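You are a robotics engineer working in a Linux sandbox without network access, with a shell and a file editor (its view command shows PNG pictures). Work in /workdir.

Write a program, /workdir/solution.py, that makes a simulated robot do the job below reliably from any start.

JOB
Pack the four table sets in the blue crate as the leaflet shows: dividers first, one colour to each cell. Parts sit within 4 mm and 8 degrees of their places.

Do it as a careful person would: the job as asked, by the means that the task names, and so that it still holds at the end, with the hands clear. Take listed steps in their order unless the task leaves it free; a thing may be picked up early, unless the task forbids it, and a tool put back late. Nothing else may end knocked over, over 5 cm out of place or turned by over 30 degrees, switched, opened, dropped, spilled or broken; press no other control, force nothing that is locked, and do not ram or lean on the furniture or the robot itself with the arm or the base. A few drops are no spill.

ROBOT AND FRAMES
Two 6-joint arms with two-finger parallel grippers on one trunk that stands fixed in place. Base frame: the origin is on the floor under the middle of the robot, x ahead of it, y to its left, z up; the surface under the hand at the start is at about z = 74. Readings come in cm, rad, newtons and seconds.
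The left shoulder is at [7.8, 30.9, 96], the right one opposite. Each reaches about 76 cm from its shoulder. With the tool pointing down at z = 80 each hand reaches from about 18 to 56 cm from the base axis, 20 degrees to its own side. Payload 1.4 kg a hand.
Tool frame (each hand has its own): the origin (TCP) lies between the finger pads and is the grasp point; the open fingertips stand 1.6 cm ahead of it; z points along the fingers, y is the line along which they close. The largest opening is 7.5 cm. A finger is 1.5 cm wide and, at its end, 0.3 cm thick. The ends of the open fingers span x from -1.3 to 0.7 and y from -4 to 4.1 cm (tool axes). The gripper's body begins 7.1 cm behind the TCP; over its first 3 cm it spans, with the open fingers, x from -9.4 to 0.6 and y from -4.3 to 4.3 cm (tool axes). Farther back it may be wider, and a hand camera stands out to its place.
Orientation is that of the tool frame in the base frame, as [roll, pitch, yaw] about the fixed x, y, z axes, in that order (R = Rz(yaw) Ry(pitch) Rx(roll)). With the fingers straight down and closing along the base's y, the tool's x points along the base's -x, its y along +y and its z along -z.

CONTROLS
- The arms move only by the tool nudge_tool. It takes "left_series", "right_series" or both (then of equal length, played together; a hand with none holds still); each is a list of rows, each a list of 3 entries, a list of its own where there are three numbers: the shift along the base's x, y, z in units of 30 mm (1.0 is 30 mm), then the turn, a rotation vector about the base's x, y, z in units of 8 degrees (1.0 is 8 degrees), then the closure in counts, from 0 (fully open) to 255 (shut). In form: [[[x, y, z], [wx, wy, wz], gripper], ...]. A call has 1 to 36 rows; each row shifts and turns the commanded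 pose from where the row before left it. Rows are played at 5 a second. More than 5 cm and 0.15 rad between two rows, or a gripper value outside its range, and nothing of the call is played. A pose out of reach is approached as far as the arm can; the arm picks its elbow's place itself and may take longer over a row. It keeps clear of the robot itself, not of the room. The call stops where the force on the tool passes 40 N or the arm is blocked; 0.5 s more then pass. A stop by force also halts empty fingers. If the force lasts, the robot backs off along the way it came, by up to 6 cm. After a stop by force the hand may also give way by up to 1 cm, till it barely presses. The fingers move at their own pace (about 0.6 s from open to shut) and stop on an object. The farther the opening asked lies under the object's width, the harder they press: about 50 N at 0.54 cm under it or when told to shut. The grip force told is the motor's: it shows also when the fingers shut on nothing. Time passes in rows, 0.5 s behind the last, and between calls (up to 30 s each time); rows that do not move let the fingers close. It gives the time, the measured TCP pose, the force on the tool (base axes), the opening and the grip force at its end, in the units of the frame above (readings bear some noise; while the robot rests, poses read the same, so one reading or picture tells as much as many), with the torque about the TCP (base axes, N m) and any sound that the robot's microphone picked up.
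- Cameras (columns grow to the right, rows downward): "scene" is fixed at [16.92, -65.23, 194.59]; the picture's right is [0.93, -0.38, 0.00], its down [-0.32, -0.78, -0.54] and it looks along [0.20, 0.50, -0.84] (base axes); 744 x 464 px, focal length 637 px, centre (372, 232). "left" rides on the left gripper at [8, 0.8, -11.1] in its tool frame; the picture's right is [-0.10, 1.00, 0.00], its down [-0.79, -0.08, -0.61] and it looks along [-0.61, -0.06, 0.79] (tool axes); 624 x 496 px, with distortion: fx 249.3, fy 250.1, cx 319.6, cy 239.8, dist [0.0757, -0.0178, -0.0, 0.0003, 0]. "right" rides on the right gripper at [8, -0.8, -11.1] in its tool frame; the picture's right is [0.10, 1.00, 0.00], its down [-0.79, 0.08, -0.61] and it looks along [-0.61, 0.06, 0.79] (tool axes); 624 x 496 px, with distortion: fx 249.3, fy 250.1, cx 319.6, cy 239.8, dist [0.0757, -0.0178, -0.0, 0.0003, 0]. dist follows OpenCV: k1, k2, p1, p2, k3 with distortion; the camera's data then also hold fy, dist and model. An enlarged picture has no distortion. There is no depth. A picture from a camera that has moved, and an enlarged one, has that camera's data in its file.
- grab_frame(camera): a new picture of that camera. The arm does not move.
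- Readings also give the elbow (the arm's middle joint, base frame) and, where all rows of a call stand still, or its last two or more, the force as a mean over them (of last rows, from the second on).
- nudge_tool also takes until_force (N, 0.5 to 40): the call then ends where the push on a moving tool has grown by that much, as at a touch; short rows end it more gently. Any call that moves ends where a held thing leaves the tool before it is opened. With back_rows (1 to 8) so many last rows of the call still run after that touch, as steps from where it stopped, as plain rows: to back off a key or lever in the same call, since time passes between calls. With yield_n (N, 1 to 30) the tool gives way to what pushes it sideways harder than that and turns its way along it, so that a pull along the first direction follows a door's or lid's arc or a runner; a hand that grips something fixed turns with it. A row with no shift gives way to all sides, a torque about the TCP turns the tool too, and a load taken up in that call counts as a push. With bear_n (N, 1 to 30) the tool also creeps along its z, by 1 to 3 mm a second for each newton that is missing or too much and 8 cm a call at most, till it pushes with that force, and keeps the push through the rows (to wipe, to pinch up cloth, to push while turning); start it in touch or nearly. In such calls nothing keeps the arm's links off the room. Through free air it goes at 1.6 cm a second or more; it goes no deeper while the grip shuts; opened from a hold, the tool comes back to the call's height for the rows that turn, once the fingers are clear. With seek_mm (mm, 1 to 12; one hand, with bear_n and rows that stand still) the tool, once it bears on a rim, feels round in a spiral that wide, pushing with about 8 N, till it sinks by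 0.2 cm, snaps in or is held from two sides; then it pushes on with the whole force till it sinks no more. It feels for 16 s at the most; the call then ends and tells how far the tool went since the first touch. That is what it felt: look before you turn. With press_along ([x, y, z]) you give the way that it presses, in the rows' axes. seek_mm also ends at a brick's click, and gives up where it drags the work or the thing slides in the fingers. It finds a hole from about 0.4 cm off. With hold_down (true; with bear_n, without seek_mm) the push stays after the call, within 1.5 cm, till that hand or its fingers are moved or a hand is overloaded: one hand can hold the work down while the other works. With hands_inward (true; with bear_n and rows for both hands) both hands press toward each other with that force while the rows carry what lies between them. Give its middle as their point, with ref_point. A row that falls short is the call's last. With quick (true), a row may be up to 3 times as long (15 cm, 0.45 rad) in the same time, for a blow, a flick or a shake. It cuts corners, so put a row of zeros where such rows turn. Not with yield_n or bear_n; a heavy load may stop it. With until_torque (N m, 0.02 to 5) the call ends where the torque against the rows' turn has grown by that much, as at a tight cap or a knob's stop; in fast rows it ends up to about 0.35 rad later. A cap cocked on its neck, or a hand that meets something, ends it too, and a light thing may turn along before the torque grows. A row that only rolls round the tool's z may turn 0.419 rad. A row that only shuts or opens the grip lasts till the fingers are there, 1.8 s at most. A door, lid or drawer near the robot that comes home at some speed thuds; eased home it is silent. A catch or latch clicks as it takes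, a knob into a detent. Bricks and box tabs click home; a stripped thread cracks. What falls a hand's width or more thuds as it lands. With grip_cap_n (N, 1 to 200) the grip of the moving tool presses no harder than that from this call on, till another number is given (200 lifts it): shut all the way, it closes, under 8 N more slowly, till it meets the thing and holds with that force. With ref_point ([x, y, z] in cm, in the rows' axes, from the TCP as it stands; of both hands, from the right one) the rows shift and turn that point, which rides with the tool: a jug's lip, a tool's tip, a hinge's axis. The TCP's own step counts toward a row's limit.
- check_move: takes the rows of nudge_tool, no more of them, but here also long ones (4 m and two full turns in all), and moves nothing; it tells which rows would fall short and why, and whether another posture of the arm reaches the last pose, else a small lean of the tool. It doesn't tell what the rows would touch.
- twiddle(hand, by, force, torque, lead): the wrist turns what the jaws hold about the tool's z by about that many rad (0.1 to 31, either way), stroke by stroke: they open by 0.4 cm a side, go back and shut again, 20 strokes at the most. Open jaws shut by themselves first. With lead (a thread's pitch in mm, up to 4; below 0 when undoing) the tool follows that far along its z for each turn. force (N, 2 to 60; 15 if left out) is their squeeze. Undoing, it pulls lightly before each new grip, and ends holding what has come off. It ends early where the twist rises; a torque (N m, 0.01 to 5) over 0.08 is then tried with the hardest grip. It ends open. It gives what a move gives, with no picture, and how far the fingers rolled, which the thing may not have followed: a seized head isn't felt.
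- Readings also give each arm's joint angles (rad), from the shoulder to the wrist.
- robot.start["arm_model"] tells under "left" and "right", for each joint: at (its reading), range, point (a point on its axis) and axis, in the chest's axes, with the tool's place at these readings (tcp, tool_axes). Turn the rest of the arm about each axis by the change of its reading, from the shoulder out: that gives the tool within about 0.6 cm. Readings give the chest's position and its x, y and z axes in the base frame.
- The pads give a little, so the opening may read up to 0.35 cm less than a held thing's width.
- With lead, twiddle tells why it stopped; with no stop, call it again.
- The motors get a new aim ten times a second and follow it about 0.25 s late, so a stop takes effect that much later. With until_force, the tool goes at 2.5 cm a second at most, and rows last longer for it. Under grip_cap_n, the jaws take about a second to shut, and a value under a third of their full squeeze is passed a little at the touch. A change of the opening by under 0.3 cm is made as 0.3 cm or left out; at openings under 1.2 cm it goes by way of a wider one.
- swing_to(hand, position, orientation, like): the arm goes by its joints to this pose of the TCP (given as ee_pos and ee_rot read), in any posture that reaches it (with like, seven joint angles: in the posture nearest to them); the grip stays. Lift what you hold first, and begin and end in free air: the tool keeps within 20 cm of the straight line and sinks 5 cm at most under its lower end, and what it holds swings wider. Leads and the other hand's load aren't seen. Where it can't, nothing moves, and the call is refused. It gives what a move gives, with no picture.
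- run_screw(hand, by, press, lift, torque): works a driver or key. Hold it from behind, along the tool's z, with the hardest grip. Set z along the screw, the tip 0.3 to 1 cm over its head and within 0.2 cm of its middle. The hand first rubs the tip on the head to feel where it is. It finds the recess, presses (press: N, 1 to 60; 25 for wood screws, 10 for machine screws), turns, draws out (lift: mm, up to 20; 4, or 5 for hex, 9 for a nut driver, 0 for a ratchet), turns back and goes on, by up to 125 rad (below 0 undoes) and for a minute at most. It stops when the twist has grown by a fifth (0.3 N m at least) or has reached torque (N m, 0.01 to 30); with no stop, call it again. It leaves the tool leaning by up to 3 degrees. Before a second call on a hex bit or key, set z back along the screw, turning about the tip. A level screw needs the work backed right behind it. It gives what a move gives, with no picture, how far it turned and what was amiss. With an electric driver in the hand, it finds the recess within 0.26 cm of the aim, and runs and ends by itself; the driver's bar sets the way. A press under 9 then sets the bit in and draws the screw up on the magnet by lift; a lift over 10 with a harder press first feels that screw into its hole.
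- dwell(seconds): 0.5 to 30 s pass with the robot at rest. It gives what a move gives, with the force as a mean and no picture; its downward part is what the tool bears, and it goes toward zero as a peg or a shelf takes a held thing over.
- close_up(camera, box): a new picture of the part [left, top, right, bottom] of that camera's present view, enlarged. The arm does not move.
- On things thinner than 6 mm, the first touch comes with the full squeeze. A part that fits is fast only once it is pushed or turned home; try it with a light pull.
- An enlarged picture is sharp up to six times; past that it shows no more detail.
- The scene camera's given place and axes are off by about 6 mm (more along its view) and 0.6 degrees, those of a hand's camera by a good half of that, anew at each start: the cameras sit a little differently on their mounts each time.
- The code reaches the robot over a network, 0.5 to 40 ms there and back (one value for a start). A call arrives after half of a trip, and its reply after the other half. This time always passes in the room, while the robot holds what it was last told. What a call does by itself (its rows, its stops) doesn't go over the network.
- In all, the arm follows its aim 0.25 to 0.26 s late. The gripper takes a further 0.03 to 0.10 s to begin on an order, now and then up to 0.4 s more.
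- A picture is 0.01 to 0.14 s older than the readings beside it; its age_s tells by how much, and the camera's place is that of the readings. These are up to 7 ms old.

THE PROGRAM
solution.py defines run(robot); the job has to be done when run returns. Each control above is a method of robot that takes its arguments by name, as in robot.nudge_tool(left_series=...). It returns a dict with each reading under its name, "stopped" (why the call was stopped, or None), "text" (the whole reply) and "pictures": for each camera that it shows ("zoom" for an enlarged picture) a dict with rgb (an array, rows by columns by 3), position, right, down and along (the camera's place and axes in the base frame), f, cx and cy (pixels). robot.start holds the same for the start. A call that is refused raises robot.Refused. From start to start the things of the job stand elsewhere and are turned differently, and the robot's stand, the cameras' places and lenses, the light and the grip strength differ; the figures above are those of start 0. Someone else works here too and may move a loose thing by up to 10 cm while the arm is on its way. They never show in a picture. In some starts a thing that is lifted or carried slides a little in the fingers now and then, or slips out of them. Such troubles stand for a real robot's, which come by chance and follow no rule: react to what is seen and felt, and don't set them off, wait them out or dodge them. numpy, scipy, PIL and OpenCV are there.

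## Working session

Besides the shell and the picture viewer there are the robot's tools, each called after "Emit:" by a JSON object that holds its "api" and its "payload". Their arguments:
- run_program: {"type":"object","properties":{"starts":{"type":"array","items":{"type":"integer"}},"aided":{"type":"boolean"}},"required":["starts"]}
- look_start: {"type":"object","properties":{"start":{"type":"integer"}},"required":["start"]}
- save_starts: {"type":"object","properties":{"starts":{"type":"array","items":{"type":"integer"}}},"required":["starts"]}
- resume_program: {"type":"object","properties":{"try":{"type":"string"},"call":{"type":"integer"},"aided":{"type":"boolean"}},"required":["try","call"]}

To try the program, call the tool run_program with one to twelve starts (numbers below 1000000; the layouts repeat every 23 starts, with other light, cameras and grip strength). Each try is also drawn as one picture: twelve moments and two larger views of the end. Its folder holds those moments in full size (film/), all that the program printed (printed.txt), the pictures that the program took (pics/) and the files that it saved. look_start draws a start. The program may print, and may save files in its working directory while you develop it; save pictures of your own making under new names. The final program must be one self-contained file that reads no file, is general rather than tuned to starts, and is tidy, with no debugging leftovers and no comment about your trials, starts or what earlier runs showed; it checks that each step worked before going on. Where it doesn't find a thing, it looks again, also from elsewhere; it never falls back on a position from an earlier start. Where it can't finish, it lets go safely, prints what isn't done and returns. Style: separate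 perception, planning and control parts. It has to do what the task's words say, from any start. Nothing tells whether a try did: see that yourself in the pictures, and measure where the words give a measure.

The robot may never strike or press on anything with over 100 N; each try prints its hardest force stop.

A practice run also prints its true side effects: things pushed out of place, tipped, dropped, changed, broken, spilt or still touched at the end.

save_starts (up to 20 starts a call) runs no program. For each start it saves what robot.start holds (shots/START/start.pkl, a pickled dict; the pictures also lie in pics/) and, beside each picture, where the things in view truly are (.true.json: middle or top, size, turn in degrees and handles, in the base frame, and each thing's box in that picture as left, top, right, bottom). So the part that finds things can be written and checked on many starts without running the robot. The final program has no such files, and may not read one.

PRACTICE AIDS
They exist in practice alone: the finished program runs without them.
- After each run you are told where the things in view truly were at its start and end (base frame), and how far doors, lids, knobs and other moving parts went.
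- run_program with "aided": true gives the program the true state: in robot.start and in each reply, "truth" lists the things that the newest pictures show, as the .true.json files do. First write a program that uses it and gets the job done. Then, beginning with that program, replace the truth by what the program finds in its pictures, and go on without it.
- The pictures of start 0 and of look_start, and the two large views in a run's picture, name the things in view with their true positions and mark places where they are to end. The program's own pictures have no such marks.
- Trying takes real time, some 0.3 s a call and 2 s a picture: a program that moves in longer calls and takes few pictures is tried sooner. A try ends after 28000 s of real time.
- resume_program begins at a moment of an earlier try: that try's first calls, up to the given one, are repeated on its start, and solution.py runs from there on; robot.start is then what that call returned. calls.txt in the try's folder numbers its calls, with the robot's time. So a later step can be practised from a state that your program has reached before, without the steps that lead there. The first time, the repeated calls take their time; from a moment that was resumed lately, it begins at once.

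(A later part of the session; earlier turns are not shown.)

```bash
cd /workdir && cat src/g_task.py
```

```text
# ======================================================================================================
# TASK
# ======================================================================================================

class Scout:
    """Takes the arms through free air, and keeps the world up to date with what their cameras see."""

    def __init__(self, world, rig):
        self.world, self.rig = world, rig
        self.used = {name: [] for name in HANDS}
        self.clues, self.crate_known = [], False

    def travel(self, hand, q, gap=FULL_GAP):
        """Takes an arm to joint readings; empty fingers take a gap on the way."""
        load = self.world.load_of(hand)
        if not load:
            self.rig.set_gap(hand, gap)
        surroundings = surroundings_of(self.world, [load], [self.world.other(hand)])
        self.rig.fly(hand, plan_path(hand, surroundings, q, hand.gap if load else max(gap, hand.gap), load))

    def park(self, hand, outward=60):
        if np.linalg.norm(hand.reading - folded(outward)) > 0.1:
            self.travel(hand, folded(outward))

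    def make_room(self, worker, tools, target):
        """Has the other arm stand clear of a worker's way through some tool poses, with its camera on a target."""
        watcher = self.world.other(worker)
        q = watching_posture(self.world, watcher, worker, [worker.reading_for(tool) for tool in tools], target)
        if q is not watcher.reading:
            self.travel(watcher, q)

    def look(self, cameras, subject=None, target=None, radius=17.0):
        """Takes pictures and updates all that they show. Gives them, and whether the subject was found."""
        world = self.world
        views = [self.rig.picture(camera, subject.middle if subject else target, radius) for camera in cameras]
        if world.observe(views, world.crate) is False:
            matched, shown = world.agreement(views, world.crate)
            if matched < 0.45 * (shown - 20):
                self.crate_known = False
                raise Setback('the crate is not where it was')
        for thing, view in itertools.product(world.things, views):
            if thing not in (subject, world.crate):
                world.take_in(view, thing)
        return views, subject and world.observe(views, subject)

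    def confirm(self, thing, *camera_sets):
        """Looks at a thing until it is seen. If it never is and no hand has it, it counts as lost."""
        if not any(self.look(cameras, thing)[1] for cameras in camera_sets):
            if not thing.holder:
                self.lose(thing)
            raise Setback(f'the {thing} is not where it was')

    def lose(self, thing):
        self.clues.insert(0, thing.middle)
        self.world.things.remove(thing)

    def find_crate(self):
        for name, q in lookouts():
            hand = self.world.hands[name]
            self.park(self.world.other(hand), 20)
            self.travel(hand, q)
            self.crate_known = self.world.discover_crate(self.rig.picture(name))
            if self.crate_known:
                return
        raise Setback('the crate was not found')

    def scan(self, name, spots):
        """Views of spots on the table, each from a new posture of a hand, and one by the scene camera.

        Each comes with its camera's pose relative to the crate, which outlasts later corrections."""
        world, hand, records = self.world, self.world.hands[name], []
        self.park(world.other(hand))
        for spot in spots:
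            q = viewpoint(hand, surroundings_of(world), spot, self.used[name])
            if q is not None:
                self.used[name].append(q)
                self.travel(hand, q)
                view, = self.look([name])[0]
                world.see_jaws(view)
                records.append((view, inverse(world.crate.pose) @ view.pose))
        view, = self.look(['scene'], target=np.mean(spots, axis=0) + 3 * Z, radius=20)[0]
        return records + [(view, inverse(world.crate.pose) @ view.pose)]

    def discover(self, records, wanted):
        for view, local in records:
            view.pose = self.world.crate.pose @ local
        self.world.discover([view for view, _ in records], wanted)

    def survey(self, wanted):
        """Learns each arm's errors from views of the crate, and finds the parts beside it."""
        crate, records = self.world.crate, []
        for name, side in SIDE.items():
            self.scan(name, [crate.pose[:3, 3]] * 3)
            records += self.scan(name, crate.pose[:3, 3] + SURVEY_SPOTS * (1, side, 1))
        self.discover(records, wanted)

    def search(self, wanted):
        """Looks for missing parts: where they were last seen, near their like, and then all over the table."""
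        world = self.world
        centres = self.clues + [thing.middle for kind, _ in world.missing(wanted) for thing in world.of_kind(kind)]
        centres += [world.crate.middle + y * Y for y in (-35, 35, 0)]
        self.clues = []
        for area in apart(np.array([shift(x, y, TABLE_Z) for x, y, _ in centres]), 12, 6):
            if world.missing(wanted):
                self.discover(self.scan('left' if area[1, 3] > 0 else 'right', apply(area, 4 * circle(3))), wanted)


SURVEY_SPOTS = np.array([(0, 20, 0), (6, 32, 0), (-8, 38, 0), (0, 44, 0)])
CAMERAS = ('scene',) + HANDS


class Handler:
    """Takes parts and sets them down."""

    def __init__(self, world, rig, scout):
        self.world, self.rig, self.scout = world, rig, scout
        self.vacated = []

    def pick(self, thing, hold):
        """Takes a thing from where it stands, or from the other hand."""
        hand, grasp, rig, giver = hold.hand, hold.grasp, self.rig, thing.holder
        reach, way = inverse(thing.slack_pose) @ hold.tool, way_out(hold.tool)
        if thing.kind == 'spoon':
            self.scout.look(['scene'], thing)
        self.scout.travel(hand, hand.reading_for(moved(hold.tool, grasp.standoff * way)), grasp.entry_gap)
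        self.scout.confirm(thing, HANDS if giver else [hand.name], CAMERAS)
        tool = thing.slack_pose @ reach
        rig.line(hand, moved(tool, (grasp.standoff - 1) * way), moved(tool, 0.4 * way))
        rig.expect(hand, hand.reading_for(tool), 1.3)
        self.scout.look([hand.name] + ['scene'] * (not thing.round), thing)
        tool = thing.slack_pose @ reach
        rig.aim(hand, [Z], np.eye(4), apply(tool, [Z]), (0.1, 0.1, 0.1))
        rig.lower(hand, Z, apply(tool, Z)[2], 0.12)
        rig.expect(hand, hand.reading_for(tool), 0.7)
        rig.grip(hand, 0)
        if hand.empty:
            raise Setback(f'the fingers missed the {thing}')
        # The fingers square the thing between them, but leave it as it is along their pads.
        held = from_twist(twist_between(hand.pose, thing.pose @ reach) * (1, 0, 1, 0, 1, 0)) @ inverse(grasp.holding)
        if giver:
            given = thing.grasp
            rig.grip(giver, given.exit_gap)
            self.attach(thing, hold, held)
            rig.withdraw(giver, given.standoff + 1)
        else:
            self.draw_out(thing, hold, held)

    def attach(self, thing, hold, held):
        thing.grasp = hold.grasp
        self.world.put(thing, hold.hand.pose @ held, held_spread(thing, held), hold.hand)

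    def draw_out(self, thing, hold, held):
        """Lifts a thing off its place. If the arm sags, it has stuck and its tray hangs on it, so it is put back."""
        hand, carrier, stand = hold.hand, thing.parent, thing.slack_pose
        free = stand @ inverse(held) if thing.kind == 'spoon' else eased(thing, hand.pose)
        slide = (free - hand.pose)[:3, 3] * (thing.kind == 'divider')
        self.world.drag(carrier, free[:3, 3], 0.7 * slide, 0.03 if thing.round else 0.2 + 0.3 * np.linalg.norm(slide))
        if thing.upright and not thing.in_crate:
            self.vacated.append((thing.kind, self.world.tracker.leave_behind(thing)))
        self.attach(thing, hold, held)
        if np.linalg.norm(free - hand.pose) > 0.15:
            self.rig.line(hand, free, stride=0.5)
        self.rig.line(hand, lifted := moved(free, LIFT * way_up(thing, free)))
        if hand.pose[2, 3] < lifted[2, 3] - 1.2:
            self.rig.line(hand, free, stride=0.7)
            self.let_go(thing, stand, carrier)
            raise Setback(f'the {thing} has stuck')

    def let_go(self, thing, pose, carrier):
        hand = thing.holder
        self.rig.grip(hand, thing.grasp.exit_gap)
        self.world.put(thing, pose, resting_spread(pose, *SETTLING[thing.kind]), carrier)
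        self.rig.withdraw(hand, thing.grasp.standoff + 0.5)

    def check_hold(self, thing, cameras):
        """Sees how a thing now sits in the fingers. True if the pictures tell it."""
        _, seen = self.scout.look(cameras, thing, radius=13 if thing.kind == 'spoon' else 17)
        if thing.holder.empty and not seen:
            raise Setback(f'the {thing} has left the fingers')
        return seen

    def hand_over(self, thing, goal):
        """Passes a thing to the other hand. Gives the hold with which that one will set it down at a goal."""
        giver, taker = thing.holder, self.world.other(thing.holder)
        self.check_hold(thing, [giver.name, 'scene'])
        router = Router(self.world, thing)
        meeting = router.meeting(giver, inverse(thing.local), router.receivable(taker, goal))
        if meeting is None:
            raise Setback(f'the {thing} cannot be handed over')
        self.scout.make_room(giver, [meeting.giving], meeting.giving[:3, 3])
        self.scout.travel(giver, giver.reading_for(meeting.giving))
        self.check_hold(thing, HANDS)
        self.pick(thing, meeting.put._replace(tool=thing.pose @ meeting.taking))
        self.scout.make_room(taker, [meeting.put.tool], goal.pose[:3, 3] + 4 * Z)
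        return meeting.put

    def put_down(self, thing, goal, hold):
        hand, grasp = hold.hand, hold.grasp
        seat = min((Frame(spin @ grasp.release, goal) for spin in symmetries(thing)),
                   key=lambda seat: np.linalg.norm(twist_between(tool_for(thing, seat.pose), hold.tool)[3:]))
        self.scout.travel(hand, hand.reading_for(tool_for(thing, seat.pose, LIFT)))
        self.scout.make_room(hand, [hold.tool], goal.pose[:3, 3] + 4 * Z)
        self.check_hold(thing, [hand.name] if thing.round else HANDS)
        {'divider': self.insert_divider, 'spoon': self.insert_spoon}.get(thing.kind, self.set_vessel)(thing, seat)
        self.let_go(thing, seat.pose @ inverse(grasp.release), goal.parent)
        self.scout.confirm(thing, HANDS, CAMERAS)

    def dip(self, thing, seat, points, targets, tolerances, depth):
        """Aims points of a held thing at targets in a seat's axes, and lowers the first by a depth past its target."""
        held = apply(thing.local, points)
        self.rig.aim(thing.holder, held, seat.pose, np.array(targets), tolerances)
        self.rig.lower(thing.holder, held[0], apply(seat.pose, targets[0])[2] - depth, 0.2 + 0.2 * depth)

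    def insert_divider(self, thing, seat):
        """Dips the near end into its slot, sets it against the wall, and lets the far end down into its own slot."""
        hand, rim = thing.holder, Crate.HEIGHT - Crate.FLOOR
        toward = np.sign(seat.pose[:3, 0] @ (arm_base(hand.name) - seat.pose[:3, 3]))
        ends = np.array([12.7 * toward * X, -12.7 * toward * X])

        def hold_ends_at(near, far, past):
            slanted = seat.pose @ shift(past * toward) @ turn('y', toward * (far - near) / 25.4)
            self.rig.line(hand, tool_for(thing, slanted, (near + far) / 2), stride=0.7)

        def depths_in_slots():
            self.check_hold(thing, CAMERAS)
            return [(rim - z) * (abs(y) < 0.4) for _, y, z in apply(inverse(seat.pose) @ thing.pose, ends)]

        near_depth = 0
        for aside in (0, 0, 0, 0.15, -0.15, 0):
            if near_depth < 0.3:
                hold_ends_at(rim + 0.5, rim + 2.3, -0.2)
                self.check_hold(thing, CAMERAS)
                self.dip(thing, seat, ends, ends + (-0.2 * toward, aside, rim),
                         [(0.12, 0.045, 0.1), (9, 0.12, 99)], 0.8)
                near_depth, _ = depths_in_slots()
            if near_depth >= 0.3:
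                hold_ends_at(rim - 1.0, rim + 0.6, 0.1)
                for height, leeway, depth in ((0.25, 0.1, 0), (0.1, 0.05, 1.0)):
                    self.dip(thing, seat, ends[::-1], ends[::-1] + [(0.1 * toward, aside, rim + height), 2.7 * Z],
                             [(0.15, leeway, 0.1), (9, 0.15, 99)], depth)
                hold_ends_at(-0.5, -0.5, 0)
                near_depth, far_depth = depths_in_slots()
                if min(near_depth, far_depth) > rim - 1.0:
                    return
        raise Setback(f'the {thing} does not go into its slots')

    def insert_spoon(self, thing, seat):
        hand, rim = thing.holder, Crate.POCKET_TOP - Crate.FLOOR
        for x, y in ((0, 0), (0, 0), (0.25, 0), (-0.25, 0), (0, 0.25), (0, -0.25)):
            self.rig.line(hand, tool_for(thing, seat.pose, rim + 0.7))
            self.check_hold(thing, CAMERAS)
            self.dip(thing, seat, [0 * Z], [(x, y, rim)], (0.06, 0.06, 0.1), 0.9)
            if (inverse(seat.pose) @ thing.pose)[2, 3] < rim - 0.45:
                self.rig.line(hand, tool_for(thing, seat.pose, 1.8), tool_for(thing, seat.pose), stride=0.7)
                if self.check_hold(thing, HANDS) and np.linalg.norm((thing.pose - seat.pose)[:2, 3]) < 0.6:
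                    return
        raise Setback(f'the {thing} does not go into its pocket')

    def set_vessel(self, thing, seat):
        self.rig.line(thing.holder, tool_for(thing, seat.pose, 5.5), tool_for(thing, seat.pose, 0.8))
        self.check_hold(thing, CAMERAS)
        for leeway in (0.15, 0.19, math.inf):
            self.dip(thing, seat, [0 * Z], [0 * Z], (0.08, 0.08, 0.1), 0.03)
            if ground_distance(thing, seat) < leeway:
                return
            self.rig.hoist(thing.holder, thing.local[:3, 3], 0.6)

    def get_clear(self):
        """Takes both hands into free air after a setback, and forgets a thing that has left the fingers."""
        self.rig.call('dwell', seconds=1.0)
        for hand in self.world.hands.values():
            load = self.world.load_of(hand)
            if not load and hand.grip_force > 10:
                self.rig.grip(hand, min(FULL_GAP, hand.gap + 1.5))
            if hand.pose[2, 3] < CRUISING_Z - 2:
                self.rig.line(hand, moved(hand.pose, LIFT * (Z if load else way_out(hand.pose))))
            if load and hand.empty and not self.scout.look([hand.name], load)[1]:
                self.scout.lose(load)


def tool_for(thing, pose, height=0.0):
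    """The tool's pose that holds a thing at some height above a pose."""
    return moved(pose @ inverse(thing.local), height * Z)


class Packer:
    """Works through the leaflet until every place is seen to be filled."""
    ATTEMPTS = 6

    def __init__(self, robot):
        self.world = World(robot.start)
        self.rig = Rig(robot, self.world)
        self.scout = Scout(self.world, self.rig)
        self.handler = Handler(self.world, self.rig, self.scout)
        self.steps, self.latest = [], None

    @property
    def places(self):
        return [place for step in self.steps for place in step]

    @property
    def wanted(self):
        return Counter((place.kind, place.colour) for place in self.places)

    def attempt(self, action, *arguments):
        """Runs an action. After a setback, says so and gets the hands clear. True if it worked."""
        try:
            action(*arguments)
            return True
        except Setback as setback:
            print(f'Setback: {setback}.')
        self.world.unsettle()
        for _ in range(3):
            with contextlib.suppress(Setback):
                self.handler.get_clear()
                break
        return False

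    def occupant(self, place):
        """The thing that sits well enough in a place. The one just set down has to leave a margin."""
        limit = 0.7 if place is self.latest and place.attempts < 3 and place.kind in ('bowl', 'cup') else 1.0
        return next((thing for thing in self.world.of_kind(place.kind, place.colour)
                     if not thing.holder and misfit(thing, place) < limit), None)

    def open_places(self):
        """The empty places with nothing packed above them, of the first step that has any."""
        def is_open(place):
            above = self.places[self.places.index(place):]
            return not any(self.occupant(other) for other in above if ground_distance(other, place) < 1)

        return next(filter(None, (list(filter(is_open, step)) for step in self.steps)), [])

    def choose(self, places):
        """The next errand toward filling some places, or None."""
        packed, kind, errands = [self.occupant(place) for place in self.places], places[0].kind, []
        for colour in dict.fromkeys(place.colour for place in places):
            errands += share_out(self.world, [thing for thing in self.world.of_kind(kind, colour) if thing not in packed],
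                                 [place for place in places if place.colour == colour], self.rests_for(kind))
        return most_urgent([errand for errand in errands if errand.route.take])

    def rests_for(self, kind):
        """The free places where a thing of some kind can stand for a while."""
        def free(rests, others, distance):
            return [rest for rest in rests
                    if all(other.holder or ground_distance(rest, other) > distance for other in others)]

        places = free([place for place in self.places if place.kind == kind], self.world.of_kind(kind), 4)
        if kind == 'spoon':
            return [Frame(place.local @ flip, place.parent) for place in places for flip in FLIPS]
        spots = free([rest for left, rest in self.handler.vacated if left in ('dish', 'bowl')], self.world.things, 10)
        return {'divider': [], 'dish': spots}.get(kind, spots + places)

    def carry(self, thing, route):
        _, take, put, stop = route
        self.scout.make_room(take.hand, [hold.tool for hold in (take, put) if hold.hand is take.hand],
                             stop.pose[:3, 3] + 4 * Z)
        if not thing.holder:
            self.handler.pick(thing, take)
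        if put.hand is not take.hand:
            put = self.handler.hand_over(thing, stop)
        self.handler.put_down(thing, stop, put)

    def fill_one(self, places):
        if not self.scout.crate_known:
            self.scout.find_crate()
        missing = self.world.missing(self.wanted)
        if any(missing[place.kind, place.colour] for place in places):
            self.scout.search(self.wanted)
        thing, self.latest, route = self.choose(places) or (None, places[0], None)
        self.latest.attempts += 1
        if thing is None:
            raise Setback(f'no {places[0].colour} {places[0].kind} is within reach')
        self.carry(thing, route)
        if route.stop is not self.latest and (route := Router(self.world, thing).best_route(self.latest, [])).take:
            self.carry(thing, route)

    def get_bearings(self):
        for name in HANDS:
            self.world.see_jaws(self.rig.picture(name))
        self.scout.find_crate()
        self.steps = leaflet_steps(self.world.crate)
        self.scout.survey(self.wanted)
        self.scout.search(self.wanted)

    def stand_back(self):
        for hand in sorted(self.world.hands.values(), key=lambda hand: -hand.pose[2, 3]):
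            self.scout.park(hand, 20)

    def pack(self):
        if not any(self.attempt(self.get_bearings) for _ in range(3)):
            print('Nothing is packed: the crate was not found.')
            return
        while (places := self.open_places()) and max(place.attempts for place in places) < self.ATTEMPTS:
            self.attempt(self.fill_one, places)
        self.attempt(self.stand_back)
        left = [f'{place.colour} {place.kind}' for place in self.places if not self.occupant(place)]
        print('Not packed: ' + ', '.join(left) + '.' if left else 'All parts are packed.')


def run(robot):
    Packer(robot).pack()
```

```bash
cd /workdir && cat src/z_dev.py && cat dev/ev.sh dev/lg.sh
```

```text
# ---- development hooks ----
import pickle as _pk, time as _tm, traceback as _tb
np.set_printoptions(precision=2, suppress=True, linewidth=200)
_F = None; _EV = []; _S = dict(n=0, t=0, truth={}, ids={}, agree={})
def _log(*a): print('%4d %6.1f' % (_S['n'], _S['t']), *a, file=_F, flush=True)
def _id(t): return _S['ids'].setdefault(t, len(_S['ids']))
def _nm(t): return '%s%s%d' % (t.colour[0], t.kind[:3], _id(t))
def _tw(a, b): return twist_between(a, b) * [10, 10, 10, 57.3, 57.3, 57.3]
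class _Proxy:
    def __init__(s, r): s._r = r; s.start = r.start; s.Refused = r.Refused
    def __getattr__(s, name):
        def f(**k):
            r = getattr(s._r, name)(**k); _S['n'] += 1; _S['t'] = r.get('time', _S['t'])
            if not r.get('pictures'): _S['truth'] = {}
            elif r.get('truth'):
                T = r['truth']; T = T.get('things') if isinstance(T, dict) else T
                _S['truth'].update({(x['name'], tuple(x['centre'])): x for x in T if 'centre' in x})
            W = ('sound', 'heard', 'thud', 'click', 'out of reach', 'stop')
            if r.get('stopped') or any(w in r['text'] for w in W[:-1]): _log('TEXT', r['stopped'], [l for l in r['text'].split('\n') if any(w in l for w in W)])
            return r
        return f
def _wrap(cls, name):
    def deco(f):
        orig = getattr(cls, name); setattr(cls, name, lambda *a, **k: f(orig, *a, **k))
    return deco
@_wrap(World, 'read')
def _(o, w, reply, commands=None): o(w, reply, commands); _S['reply'] = reply
@_wrap(World, 'view')
def _(o, w, camera, picture):
    v = o(w, camera, picture); v.n = _S['n']; _S['k'] = v.k = _S.get('k', -1) + 1; return v
def _dump(name, w, views, extra=None):
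    _pk.dump((w, [(v.k, v.n, v.camera, v.pose, v.robot) for v in views], extra), open(name, 'wb'))
@_wrap(World, 'observe')
def _(o, w, views, t, *a):
    if t is w.crate: _dump('w%03d.pkl' % _S['n'], w, views, (_S.get('focus'), list(_S['truth'].values())))
    return o(w, views, t, *a)
@_wrap(World, 'discover')
def _(o, w, views, *a): _dump('d%03d.pkl' % _S['n'], w, views, a); return o(w, views, *a)
def _truth_rel(w, t):
    T = list(_S['truth'].values())
    for x in T:
        if x['name'] == 'blue crate': _S['crate'] = shift(*x['centre'][:2], 74) @ turn('z', (x['yaw'] + 90) * DEG)
    if 'crate' not in _S: return ''
    est = apply(inverse(w.crate.pose) @ t.pose, t.shape.middle)
    c = [(apply(inverse(_S['crate']), x['centre']), x) for x in T if x['name'].startswith(t.colour) and x['name'].endswith(t.kind)]
    c = [e for e in c if np.linalg.norm(e[0] - est) < 6]
    return 'true-est %s tilt %s/%.0f' % (((c[0][0] - est) * 10).round(1), c[0][1]['tilt'], tilt_of(t.pose) / DEG) if c else ''
@_wrap(Scout, 'look')
def _(o, p, cams, f=None, *a, **k):
    w = p.world; before = f and f.local; c0 = w.crate.pose
    views, res = o(p, cams, f, *a, **k); s = ''
    for v in views:
        s += ' ' + v.camera[0] + ':' + ','.join('%d/%d' % w.agreement([v], t) for t in (w.crate, f) if t)
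        im = cv2.resize(np.clip(v.rgb[:, :, ::-1] * 1.3, 0, 255).astype(np.uint8), None, fx=1.5, fy=1.5, interpolation=cv2.INTER_CUBIC)
        for t in w.things:
            pose = inverse(v.pose) @ t.pose
            if not v.contains(apply(pose, t.shape.cloud[::10])).any(): continue
            u = (v.project(apply(pose, visible_outline(v, t, pose, w.blockers(v, t, pose)).points)) + .5) * 1.5 - .5
            for q in u: cv2.circle(im, (int(q[0] * 16), int(q[1] * 16)), 10, (255, 0, 255), -1, cv2.LINE_AA, 4)
        cv2.putText(im, str(v.n), (5, 20), 0, .7, (0, 255, 255), 2); cv2.imwrite('ov%03d.jpg' % v.n, im)
    ends = ''
    if f and f.kind == 'divider' and (f.holder or f.in_crate): ends = (apply(inverse(w.crate.pose) @ f.pose, [12.7 * X, -12.7 * X]) - (0, 0, 4.6)).ravel().round(2)
    _log('look', res, s, *(('| d', _tw(before, f.local).round(1), _truth_rel(w, f), ends) if f else ()))
    return views, res
@_wrap(Rig, 'follow')
def _(o, rig, h, path, *a, **k):
    q0 = h.reading.copy(); o(rig, h, path, *a, **k); _EV.append(('follow', _S['n'], h.name, q0, path[-1], rig.drives[h].command, h.reading.copy(), rig.drives[h].heading.copy()))
    a, b, c = (tool_at(h.name, q) for q in (q0, path[-1], h.reading))
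    _log('  move', h.name[0], (b - a)[:3, 3], 'miss', ((c - b)[:3, 3] * 10).round(1), 'dq', ((h.reading - path[-1]) * 1000).round().astype(int), 'F', np.round(_S['reply'][h.name + '_force']).astype(int), h.gap)
@_wrap(Rig, 'grip')
def _(o, rig, h, gap): o(rig, h, gap); _log('  grip', round(gap, 2), '->', h.gap, h.grip_force)
@_wrap(Handler, 'pick')
def _(o, p, t, hold):
    _S['focus'] = t; _log('PICK', _nm(t), hold.hand.name, 'cost %.1f' % hold.cost, t.pose[:3, 3], 'off %.1f tilt %.0f lean %.0f elbow %.2f' % (hold.grasp.holding[0, 3], 180 - tilt_of(hold.grasp.holding) / DEG, math.asin(hold.tool[2, 1]) / DEG, hold.hand.reading_for(hold.tool)[2])); return o(p, t, hold)
@_wrap(Handler, 'put_down')
def _(o, p, t, goal, hold):
    _log('PUT', _nm(t), goal.local[:3, 3], 'cost %.1f elbow %.2f' % (hold.cost, hold.hand.reading_for(hold.tool)[2])); r = o(p, t, goal, hold)
    _log('PLACED', _nm(t), ((t.pose - goal.pose)[:3, 3] * 10).round(1), 'tilt %.1f misfit %.2f' % (tilt_of(t.local) / DEG, misfit(t, goal)), _truth_rel(p.world, t)); return r
@_wrap(Scout, 'discover')
def _(o, p, r, wanted):
    old = list(p.world.things); o(p, r, wanted); _log('FOUND', len(p.world.things), *['%s %s' % (_nm(t), t.pose[:3, 3].round(1)) for t in p.world.things if t not in old], 'MISSING', dict(p.world.missing(wanted)))
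@_wrap(Setback, '__init__')
def _(o, e, *a):
    o(e, *a); _log('SETBACK', *a); _S['sb'] = _S.get('sb', 0) + 1
    if _S['sb'] > _MAXSB: raise RuntimeError('too many setbacks')
_MAXSB = 4
@_wrap(Packer, 'stand_back')
def _(o, p):
    o(p); _log('FINAL', *['%s%s:%.2f/%d' % (q.colour[0], q.kind[:3], min([misfit(t, q) for t in p.world.of_kind(q.kind, q.colour)] + [99]), q.attempts) for q in p.places])
@_wrap(Packer, 'fill_one')
def _(o, p, *a, **k):
    if sum(q.attempts for q in p.places) > 4 + _MAXSB + sum(q.attempts > 0 for q in p.places): raise RuntimeError('too many redos')
    r, p.rig.robot = p.rig.robot, None; _pk.dump((p, _S['ids']), open('ck%03d.pkl' % _S['n'], 'wb')); p.rig.robot = r
    return o(p, *a, **k)
class _U(_pk.Unpickler):
    def find_class(s, m, n): return globals()[n] if n in globals() and not m.startswith(('numpy', 'scipy', 'coll')) else super().find_class(m, n)
@_wrap(Packer, '__init__')
def _(o, p, robot):
    if robot.start['time'] == 0: return o(p, robot)
    name = open('/workdir/dev/resume.txt').read().split(); q, _S['ids'] = _U(open('/workdir/runs/%s/ck%03d.pkl' % (name[0], int(name[1])), 'rb')).load()
    vars(p).update(vars(q)); p.rig.robot = robot; _S['n'] = int(name[1]); _S['resumed'] = True
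@_wrap(Packer, 'get_bearings')
def _(o, p): _S.get('resumed') or o(p)
_run = run
def run(robot):
    global _F; _F = open('log.txt', 'w'); t0 = _tm.time()
    import sys, types
    if __name__ not in sys.modules or vars(sys.modules[__name__]) is not globals():
        m = sys.modules[__name__] = types.ModuleType(__name__); vars(m).update(globals())
    try: _run(_Proxy(robot))
    except Exception: _log(_tb.format_exc()); print(_tb.format_exc()[-400:])
    finally: _pk.dump((None, _EV), open('events.pkl', 'wb')); print('real %.0f s cpu %.0f' % (_tm.time() - t0, _tm.process_time()))
for r in "$@"; do echo "== $r"; grep -v "^    " /workdir/runs/$r/log.txt | grep -E "PICK|PLACED|SETBACK|FOUND|TEXT|FINAL|DIPPED|^[A-Za-z]*Error" | sed -E 's/ +/ /g; s/\[ /[/g; s/ \]/]/g; s/\.([] ])/\1/g; s/true-est/te/; s/(FOUND [0-9]+).*MISSING/\1/; s/(PICK [a-z0-9]+ .)[a-z]+ cost ([0-9.]+) \[[^]]*\]/\1 c\2/; s/ (off|tilt|lean|elbow|misfit) / \1/g' | cut -d' ' -f2,4- | cut -c1-230 | awk '/PICK|DIPPED/{printf "%s | ",$0; next}{print}'; done
awk -v a=$2 -v b=$3 '$1>=a&&$1<=b' /workdir/runs/$1/log.txt | sed -E 's/ +/ /g; s/\[ /[/g; s/ \]/]/g; s/\.([] ])/\1/g; s/ dq \[[^]]*\]//; s/look True/L/; s/true-est/te/' | cut -d' ' -f2,4- | grep -v -E "move . \[-?0(\.[0-2][0-9]?)? -?0(\.[0-2][0-9]?)? -?0(\.[01][0-9]?)?\]" | cut -c1-${4:-190}
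```

```bash
cd /workdir && cat src/f_control.py
```

```text
# ======================================================================================================
# CONTROL
# ======================================================================================================

class Setback(Exception):
    """A move or a step did not work out. It may be tried again."""


class Drive:
    """Commands for one arm. Friction makes each joint rest short of its command, so the command leads the goal."""
    LEAST_TURN = 0.0012

    def __init__(self, hand):
        self.hand, self.command, self.closure = hand, hand.reading, 0
        self.in_step = False
        self.heading = np.zeros(6)
        self.friction = np.ones((2, 6))

    def usual_lead(self, q):
        torques = abs(gravity_torques(self.hand.name, q))
        return np.array([4.5, 2.0, 6.0, 8.5, 9.0, 9.0]) / 1000 + torques * np.array([0, 2.0, 2.0, 7.0, 10.0, 0]) / 1000

    def commands_along(self, path):
        """The commands under which the readings follow a path. A joint that is to stay is eased off."""
        commands, reached, lead = [], self.hand.reading, self.command - self.hand.reading
        limit = self.usual_lead(reached) * np.where(abs(path - reached).max(axis=0) > self.LEAST_TURN, 2.5, 0.5)
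        lead = np.clip(lead, -limit, limit)
        for q in path:
            moving = abs(q - reached) > self.LEAST_TURN
            self.heading = np.where(moving, np.sign(q - reached), self.heading)
            needed = self.usual_lead(q) * np.where(self.heading > 0, *self.friction)
            sticking = self.heading * lead - abs(q - self.hand.reading) / 4
            lead, reached = np.where(moving, [self.heading * np.maximum(needed, sticking), q], [lead, reached])
            commands.append(np.clip(reached + lead, JOINT_LOW, JOINT_HIGH))
        return commands

    def learn(self, before):
        """Learns the friction from how far the joints that have just moved rest behind their command."""
        q = self.hand.reading
        share = np.clip(self.heading * (self.command - q) / self.usual_lead(q), 0.3, 2.5)
        for row, sign in zip(self.friction, (1, -1)):
            row += 0.25 * (share - row) * ((self.heading == sign) & (sign * (q - before) > 0.004))

    def rows(self, commands, stride):
        """Rows for nudge_tool that pass through the commands, moving by about stride in each."""
        poses = [tool_at(self.hand.name, q) for q in [self.command] + commands]
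        steps = [twist_between(*pair) for pair in zip(poses, poses[1:])]
        lengths = np.cumsum([0] + [max(np.linalg.norm(step[:3]), 32 * np.linalg.norm(step[3:])) + 1e-6 for step in steps])
        count = math.ceil(lengths[-1] / stride) + min(3, int(1.5 * lengths[-1] / stride))
        paces = np.minimum(np.minimum(np.arange(1, count + 1) / 2, np.arange(count, 0, -1) ** 1.5 / 6), 1)
        rows, last = [], poses[0]
        for length in np.cumsum(paces) / paces.sum() * lengths[-1]:
            q = [np.interp(length, lengths, joint) for joint in np.transpose([self.command] + commands)]
            pose = tool_at(self.hand.name, q)
            rows.append([((pose[:3, 3] - last[:3, 3]) / 3).tolist(),
                         (rotation_vector(pose @ inverse(last)) / (8 * DEG)).tolist(), self.closure])
            last = pose
        self.command = commands[-1]
        return rows

    def pause(self, count):
        return [[[0, 0, 0], [0, 0, 0], self.closure]] * count


class Rig:
    """The robot's controls, in terms of true poses."""

    def __init__(self, robot, world):
        self.robot, self.world = robot, world
        self.drives = {hand: Drive(hand) for hand in world.hands.values()}
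        self.lenses = {camera: (np.array(picture['rgb'].shape[1::-1]), picture['f'], (picture['cx'], picture['cy']))
                       for camera, picture in robot.start['pictures'].items()}

    def call(self, control, **arguments):
        try:
            reply = getattr(self.robot, control)(**arguments)
        except self.robot.Refused as refusal:
            for drive in self.drives.values():
                drive.in_step = False
            raise Setback(f'{control} was refused: {refusal}') from refusal
        self.world.read(reply, {hand: drive.command for hand, drive in self.drives.items()})
        return reply

    def picture(self, camera, target=None, radius=0.0):
        """A new view without distortion: the whole field, or enlarged round a target."""
        size, focal, centre = self.lenses[camera]
        middle, half = size / 2, size / 2
        if target is not None:
            point = apply(inverse(self.world.cameras[camera].pose), target)
            half = half * np.clip(radius * focal / point[2] / half[1], 1 / 6, 1)
            middle = np.clip(point[:2] / point[2] * focal + centre, half, size - half)
        reply = self.robot.close_up(camera=camera, box=np.concatenate([middle - half, middle + half]).round(2).tolist())
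        return self.world.view(camera, reply['pictures']['zoom'])

    def get_in_step(self, hand):
        """Makes the arm's command known, by sending the arm to where it is. It must be in free air."""
        drive = self.drives[hand]
        if not drive.in_step:
            drive.command = np.clip(hand.reading, JOINT_LOW, JOINT_HIGH)
            pose = tool_at(hand.name, drive.command)
            with contextlib.suppress(Setback):
                self.call('swing_to', hand=hand.name, position=pose[:3, 3].tolist(),
                          orientation=Rotation.from_matrix(pose[:3, :3]).as_euler('xyz').tolist())
            drive.in_step = True

    def play(self, hand, rows):
        drive = self.drives[hand]
        for first in range(0, len(rows), 36):
            reply = self.call('nudge_tool', **{f'{hand.name}_series': rows[first:first + 36]})
            if reply['stopped'] or 'out of reach' in reply['text']:
                drive.command, drive.in_step = hand.reading, False
                raise Setback(f'the {hand.name} arm was stopped: ' + (reply['stopped'] or 'out of reach'))

    def follow(self, hand, path, stride):
        """Moves along joint readings and waits till the arm rests."""
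        self.get_in_step(hand)
        drive = self.drives[hand]
        self.play(hand, drive.rows(drive.commands_along(path), stride) + drive.pause(3))

    def fly(self, hand, path):
        """Moves briskly through free air, where the joints' lag tells their friction."""
        before = hand.reading
        self.follow(hand, path, 3.6)
        self.expect(hand, path[-1], 1.5)
        self.drives[hand].learn(before)

    def line(self, hand, *goals, stride=1.5):
        """Moves the tool straight from pose to pose."""
        path = []
        for start, end in zip((hand.pose,) + goals, goals):
            twist = twist_between(start, end)
            count = math.ceil(max(np.linalg.norm(twist[:3]), 20 * np.linalg.norm(twist[3:])) / 0.4 + 1e-9)
            path += [hand.reading_for(start @ from_twist(twist * k / count)) for k in range(1, count + 1)]
        self.follow(hand, path, stride)

    @staticmethod
    def expect(hand, q, tolerance):
        """Makes sure that nothing has kept the tool from where some joint readings put it."""
        if np.linalg.norm((tool_at(hand.name, q) - tool_at(hand.name, hand.reading))[:3, 3]) > tolerance:
            raise Setback(f'the {hand.name} hand has met something')

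    def withdraw(self, hand, distance):
        """Draws open fingers off a part."""
        self.line(hand, moved(hand.pose, distance * way_out(hand.pose)))

    def aim(self, hand, points, frame, targets, tolerances):
        """Trims the wrist till the shoulder alone can lower points that ride with the tool onto their targets.

        The wrist makes the finest steps. Targets and their tolerances are given along the axes of a frame."""
        weights, reluctance = 1 / np.ravel(tolerances), np.diag([1e4, 0, 1e4, 10, 10, 30])
        for patience in np.linspace(1, 2, 8):
            rates = np.vstack([frame[:3, :3].T @ hand.rates(point) for point in points]) * weights[:, None]
            misses = (targets - apply(inverse(frame) @ hand.pose, points)).ravel() * weights
            trim = np.linalg.solve(rates.T @ rates + reluctance ** 2, rates.T @ misses) * (0, 0, 0, 1, 1, 1)
            if abs(rates @ trim).reshape(-1, 3)[:, :2].max() < patience:
                break
            self.follow(hand, [hand.reading + trim], 3.0)

    def hoist(self, hand, point, rise):
        """Raises a point that rides with the tool, by the shoulder alone."""
        self.follow(hand, [hand.reading + rise / hand.rates(point)[2, 1] * np.eye(6)[1]], 0.6)

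    def lower(self, hand, point, height, tolerance):
        """Takes a point that rides with the tool down to a height, in two pushes at most."""
        for _ in range(2):
            above = apply(hand.pose, point)[2] - height
            if above > tolerance:
                self.hoist(hand, point, -above)

    def set_gap(self, hand, gap):
        """Sets the opening that the fingers take in the next move."""
        self.drives[hand].closure = round(255 * (1 - gap / FULL_GAP))

    def grip(self, hand, gap):
        """Eases the arm off whatever it presses on, and then moves the fingers."""
        self.get_in_step(hand)
        drive = self.drives[hand]
        easing = drive.rows(drive.commands_along([hand.reading]), 3.0)
        self.set_gap(hand, gap)
        self.play(hand, easing + drive.pause(2))
```

Emit:
{"api": "run_program", "payload": {"starts": [96,106,47,62], "aided": true}}

```text
start 96: the program ran to its end; ended at 1200 s after 700 calls; force stops 0; side effects: none; picture: runs/023_start96/film.png
truly, at the start (base frame, cm): blue crate middle [48.9, 22.3, 76.3], turned -90.0 degrees; yellow divider middle [62.0, -9.1, 76.5], turned -89.0 degrees; red divider middle [65.3, -9.1, 76.5], turned -89.0 degrees; white side dish middle [39.7, 59.2, 75.6], turned -90.0 degrees; white soup bowl middle [39.8, -0.1, 76.7], turned -89.0 degrees; white tasting cup middle [62.5, 63.5, 77.2], turned -90.0 degrees; white soup spoon middle [38.8, -22.5, 80.7], turned -89.0 degrees; green side dish middle [39.7, 45.7, 75.6], turned -90.0 degrees; green soup bowl middle [40.1, -11.9, 76.7], turned -89.0 degrees; green tasting cup middle [62.5, 55.7, 77.2], turned -90.0 degrees; green soup spoon middle [44.4, -22.3, 80.7], turned -89.0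 degrees; white side dish middle [52.2, 59.2, 75.6], turned -90.0 degrees; white soup bowl middle [52.3, -11.7, 76.7], turned -89.0 degrees; white tasting cup middle [62.5, 40.1, 77.2], turned -90.0 degrees; white soup spoon middle [50.0, -22.2, 80.7], turned -89.0 degrees; green side dish middle [52.2, 45.7, 75.6], turned -90.0 degrees
truly, at the end (base frame, cm): blue crate middle [48.9, 22.3, 76.3], turned -90.0 degrees; yellow divider middle [48.9, 22.3, 76.5], turned -90.0 degrees; red divider middle [48.9, 22.3, 76.5], turned 0.0 degrees; white side dish middle [55.4, 15.9, 75.6], turned -106.0 degrees; white soup bowl middle [55.4, 15.9, 77.2], turned -22.0 degrees; white tasting cup middle [42.4, 28.7, 78.5], turned -106.0 degrees; white soup spoon middle [37.5, 33.6, 80.7], turned 46.0 degrees; green side dish middle [55.3, 28.7, 75.6], turned -75.0 degrees; green soup bowl middle [55.4, 28.7, 77.2], turned -60.0 degrees; green tasting cup middle [42.3, 15.8, 78.5], turned -75.0 degrees; green soup spoon middle [37.5, 11.0, 80.7], turned 133.0 degrees; white side dish middle [42.6, 28.6, 75.6], turned -66.0 degrees; white soup bowl middle [42.5, 28.8, 77.2], turned 78.0 degrees; white tasting cup middle [55.3, 15.7, 78.5], turned -59.0 degrees; white soup spoon middle [60.3, 10.9, 80.7], turned -135.0 degrees; green side dish middle [42.3, 15.7, 75.6], turned -90.0 degrees
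Setback: the white cup is not where it was.
All parts are packed.
real 2760 s cpu 87

start 106: the program ran to its end; ended at 1045 s after 530 calls; force stops 0; side effects: sets lower is still touched; sets dish0 is still touched; picture: runs/023_start106/film.png
truly, at the start (base frame, cm): blue crate middle [49.5, 12.0, 76.3], turned -90.0 degrees; yellow divider middle [61.5, -19.0, 76.5], turned -90.0 degrees; red divider middle [64.8, -19.0, 76.5], turned -90.0 degrees; white side dish middle [39.7, 49.2, 75.6], turned -90.0 degrees; white soup bowl middle [39.5, -9.5, 76.7], turned -90.0 degrees; white tasting cup middle [62.5, 53.5, 77.2], turned -90.0 degrees; white soup spoon middle [38.0, -31.8, 80.7], turned -90.0 degrees; green side dish middle [39.7, 35.7, 75.6], turned -90.0 degrees; green soup bowl middle [39.5, -21.3, 76.7], turned -90.0 degrees; green tasting cup middle [62.5, 45.7, 77.2], turned -90.0 degrees; green soup spoon middle [43.6, -31.8, 80.7], turned -90.0 degrees; white side dish middle [52.2, 49.2, 75.6], turned -90.0 degrees; white soup bowl middle [51.7, -21.3, 76.7], turned -90.0 degrees; white tasting cup middle [62.5, 30.1, 77.2], turned -90.0 degrees; white soup spoon middle [49.2, -31.8, 80.7], turned -90.0 degrees; green side dish middle [52.2, 35.7, 75.6], turned -90.0 degrees
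truly, at the end (base frame, cm): blue crate middle [50.6, 11.9, 76.3], turned -89.0 degrees; yellow divider middle [50.6, 11.8, 76.5], turned -89.0 degrees; red divider middle [50.6, 11.8, 76.5], turned -179.0 degrees; white side dish middle [56.8, 5.4, 77.0], turned -81.0 degrees; white soup bowl middle [39.2, -9.7, 76.7], turned -92.0 degrees; white tasting cup middle [62.5, 53.5, 77.2], turned -90.0 degrees; white soup spoon middle [37.0, -32.0, 80.7], turned -92.0 degrees; green side dish middle [39.7, 35.7, 75.6], turned -90.0 degrees; green soup bowl middle [38.8, -21.5, 76.7], turned -92.0 degrees; green tasting cup middle [62.5, 45.7, 77.2], turned -90.0 degrees; green soup spoon middle [42.6, -32.2, 80.7], turned -92.0 degrees; white side dish middle [59.1, 4.3, 76.7], turned -103.0 degrees; white soup bowl middle [51.0, -22.0, 76.7], turned -92.0 degrees; white tasting cup middle [62.5, 30.1, 77.2], turned -90.0 degrees; white soup spoon middle [48.2, -32.4, 80.7], turned -92.0 degrees; green side dish middle [43.9, 5.2, 75.6], turned -64.0 degrees
Setback: the left hand has met something.
Setback: the green dish is not where it was.
Setback: the white dish is not where it was.
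Setback: the right hand has met something.
on.py", line 2211, in <lambda>
    orig = getattr(cls, name); setattr(cls, name, lambda *a, **k: f(orig, *a, **k))
                                                                  ~^^^^^^^^^^^^^^^
  File "solution.py", line 2272, in _
    if _S['sb'] > _MAXSB: raise RuntimeError('too many setbacks')
                          ^^^^^^^^^^^^^^^^^^^^^^^^^^^^^^^^^^^^^^^
RuntimeError: too many setbacks

real 2154 s cpu 89

start 47: the program ran to its end; ended at 1195 s after 717 calls; force stops 0; side effects: none; picture: runs/023_start47/film.png
truly, at the start (base frame, cm): blue crate middle [44.5, 27.0, 76.3], turned -90.0 degrees; yellow divider middle [56.5, -4.0, 76.5], turned -90.0 degrees; red divider middle [59.8, -4.0, 76.5], turned -90.0 degrees; white side dish middle [34.7, 64.2, 75.6], turned -90.0 degrees; white soup bowl middle [34.5, 5.5, 76.7], turned -90.0 degrees; white tasting cup middle [57.5, 68.5, 77.2], turned -90.0 degrees; white soup spoon middle [33.0, -16.8, 80.7], turned -90.0 degrees; green side dish middle [34.7, 50.7, 75.6], turned -90.0 degrees; green soup bowl middle [34.5, -6.3, 76.7], turned -90.0 degrees; green tasting cup middle [57.5, 60.7, 77.2], turned -90.0 degrees; green soup spoon middle [38.6, -16.8, 80.7], turned -90.0 degrees; white side dish middle [47.2, 64.2, 75.6], turned -90.0 degrees; white soup bowl middle [46.7, -6.3, 76.7], turned -90.0 degrees; white tasting cup middle [57.5, 45.1, 77.2], turned -90.0 degrees; white soup spoon middle [44.2, -16.8, 80.7], turned -90.0 degrees; green side dish middle [47.2, 50.7, 75.6], turned -90.0 degrees
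truly, at the end (base frame, cm): blue crate middle [44.5, 27.0, 76.3], turned -90.0 degrees; yellow divider middle [44.6, 27.1, 76.5], turned -90.0 degrees; red divider middle [44.6, 27.1, 76.5], turned 0.0 degrees; white side dish middle [51.1, 20.6, 75.6], turned 179.0 degrees; white soup bowl middle [51.1, 20.6, 77.2], turned 4.0 degrees; white tasting cup middle [38.0, 33.5, 78.5], turned -92.0 degrees; white soup spoon middle [33.1, 38.4, 80.7], turned 46.0 degrees; green side dish middle [51.0, 33.6, 75.6], turned -105.0 degrees; green soup bowl middle [38.1, 20.6, 77.2], turned -13.0 degrees; green tasting cup middle [38.1, 20.8, 78.5], turned -59.0 degrees; green soup spoon middle [55.9, 38.4, 80.7], turned -45.0 degrees; white side dish middle [38.2, 33.7, 75.6], turned -120.0 degrees; white soup bowl middle [38.2, 33.7, 77.2], turned -48.0 degrees; white tasting cup middle [51.0, 20.6, 78.5], turned -75.0 degrees; white soup spoon middle [55.9, 15.6, 80.7], turned -135.0 degrees; green side dish middle [38.1, 20.6, 75.6], turned -90.0 degrees
Setback: the white bowl is not where it was.
All parts are packed.
real 2817 s cpu 81

start 62: the program ran to its end; ended at 1201 s after 709 calls; force stops 0; side effects: none; picture: runs/023_start62/film.png
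truly, at the start (base frame, cm): blue crate middle [54.4, 26.9, 76.3], turned -90.0 degrees; yellow divider middle [60.3, -5.0, 76.5], turned -90.0 degrees; red divider middle [63.6, -5.0, 76.5], turned -90.0 degrees; white side dish middle [39.7, 64.2, 75.6], turned -90.0 degrees; white soup bowl middle [38.4, 4.7, 76.7], turned -90.0 degrees; white tasting cup middle [62.5, 68.5, 77.2], turned -90.0 degrees; white soup spoon middle [36.7, -17.6, 80.7], turned -90.0 degrees; green side dish middle [39.7, 50.7, 75.6], turned -90.0 degrees; green soup bowl middle [38.3, -7.1, 76.7], turned -90.0 degrees; green tasting cup middle [62.5, 60.7, 77.2], turned -90.0 degrees; green soup spoon middle [42.3, -17.7, 80.7], turned -90.0 degrees; white side dish middle [52.2, 64.2, 75.6], turned -90.0 degrees; white soup bowl middle [50.5, -7.2, 76.7], turned -90.0 degrees; white tasting cup middle [62.5, 45.1, 77.2], turned -90.0 degrees; white soup spoon middle [47.9, -17.7, 80.7], turned -90.0 degrees; green side dish middle [52.2, 50.7, 75.6], turned -90.0 degrees
truly, at the end (base frame, cm): blue crate middle [54.4, 26.9, 76.3], turned -90.0 degrees; yellow divider middle [54.4, 26.9, 76.5], turned -90.0 degrees; red divider middle [54.4, 26.9, 76.5], turned 0.0 degrees; white side dish middle [60.8, 20.4, 75.6], turned -92.0 degrees; white soup bowl middle [61.0, 20.4, 77.2], turned -73.0 degrees; white tasting cup middle [47.9, 33.4, 78.5], turned -180.0 degrees; white soup spoon middle [43.1, 38.2, 80.7], turned 46.0 degrees; green side dish middle [60.8, 33.4, 75.6], turned -74.0 degrees; green soup bowl middle [48.0, 20.4, 77.2], turned -12.0 degrees; green tasting cup middle [47.7, 20.5, 78.5], turned 166.0 degrees; green soup spoon middle [43.1, 15.6, 80.7],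 turned 135.0 degrees; white side dish middle [47.9, 33.4, 75.6], turned -83.0 degrees; white soup bowl middle [48.0, 33.3, 77.2], turned -13.0 degrees; white tasting cup middle [61.0, 20.4, 78.5], turned -119.0 degrees; white soup spoon middle [65.7, 15.6, 80.7], turned -134.0 degrees; green side dish middle [47.9, 20.5, 75.6], turned -107.0 degrees
Setback: the left arm was stopped: out of reach.
All parts are packed.
real 2907 s cpu 94
```

```bash
cd /workdir && for r in runs/023*; do echo == $r; grep -E "SETBACK|FINAL|Error|TEXT" $r/log.txt | cut -c1-260; done
```

```text
== runs/023_start106
 115  225.2 SETBACK the left hand has met something
 214  391.5 SETBACK the green dish is not where it was
 285  527.0 SETBACK the white dish is not where it was
 486  937.6 SETBACK the right hand has met something
 530 1044.7 SETBACK the right hand has met something
    if _S['sb'] > _MAXSB: raise RuntimeError('too many setbacks')
RuntimeError: too many setbacks
== runs/023_start47
 331  521.3 SETBACK the white bowl is not where it was
 717 1195.5 FINAL ydiv:0.21/1 rdiv:0.17/1 gdis:0.15/1 wdis:0.23/1 wdis:0.46/1 gdis:0.18/1 gbow:0.65/1 wbow:0.34/2 wbow:0.56/1 gbow:0.17/1 gcup:0.59/1 wcup:0.13/1 wcup:0.17/1 gcup:0.31/1 gspo:0.39/1 wspo:0.67/1 wspo:0.43/1 gspo:0.38/1
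== runs/023_start62
 626 1053.3 TEXT None ['left hand out of reach, approached as far as the arm can: row 4 (row 4: the arm would meet the other arm; short by 1.1 cm and 0.035 rad)']
 626 1053.3 SETBACK the left arm was stopped: out of reach
 709 1201.1 FINAL ydiv:0.17/1 rdiv:0.16/1 gdis:0.20/1 wdis:0.34/1 wdis:0.20/1 gdis:0.27/1 gbow:0.53/1 wbow:0.26/1 wbow:0.34/1 gbow:0.23/1 gcup:0.22/2 wcup:0.28/1 wcup:0.05/1 gcup:0.46/1 gspo:0.64/1 wspo:0.35/1 wspo:0.27/1 gspo:0.29/2
== runs/023_start96
 409  702.9 SETBACK the white cup is not where it was
 700 1200.4 FINAL ydiv:0.18/1 rdiv:0.15/1 gdis:0.06/1 wdis:0.40/1 wdis:0.58/1 gdis:0.27/1 gbow:0.20/1 wbow:0.39/2 wbow:0.27/1 gbow:0.41/1 gcup:0.11/1 wcup:0.24/1 wcup:0.12/2 gcup:0.12/1 gspo:0.46/1 wspo:0.48/1 wspo:0.47/1 gspo:0.30/1
```

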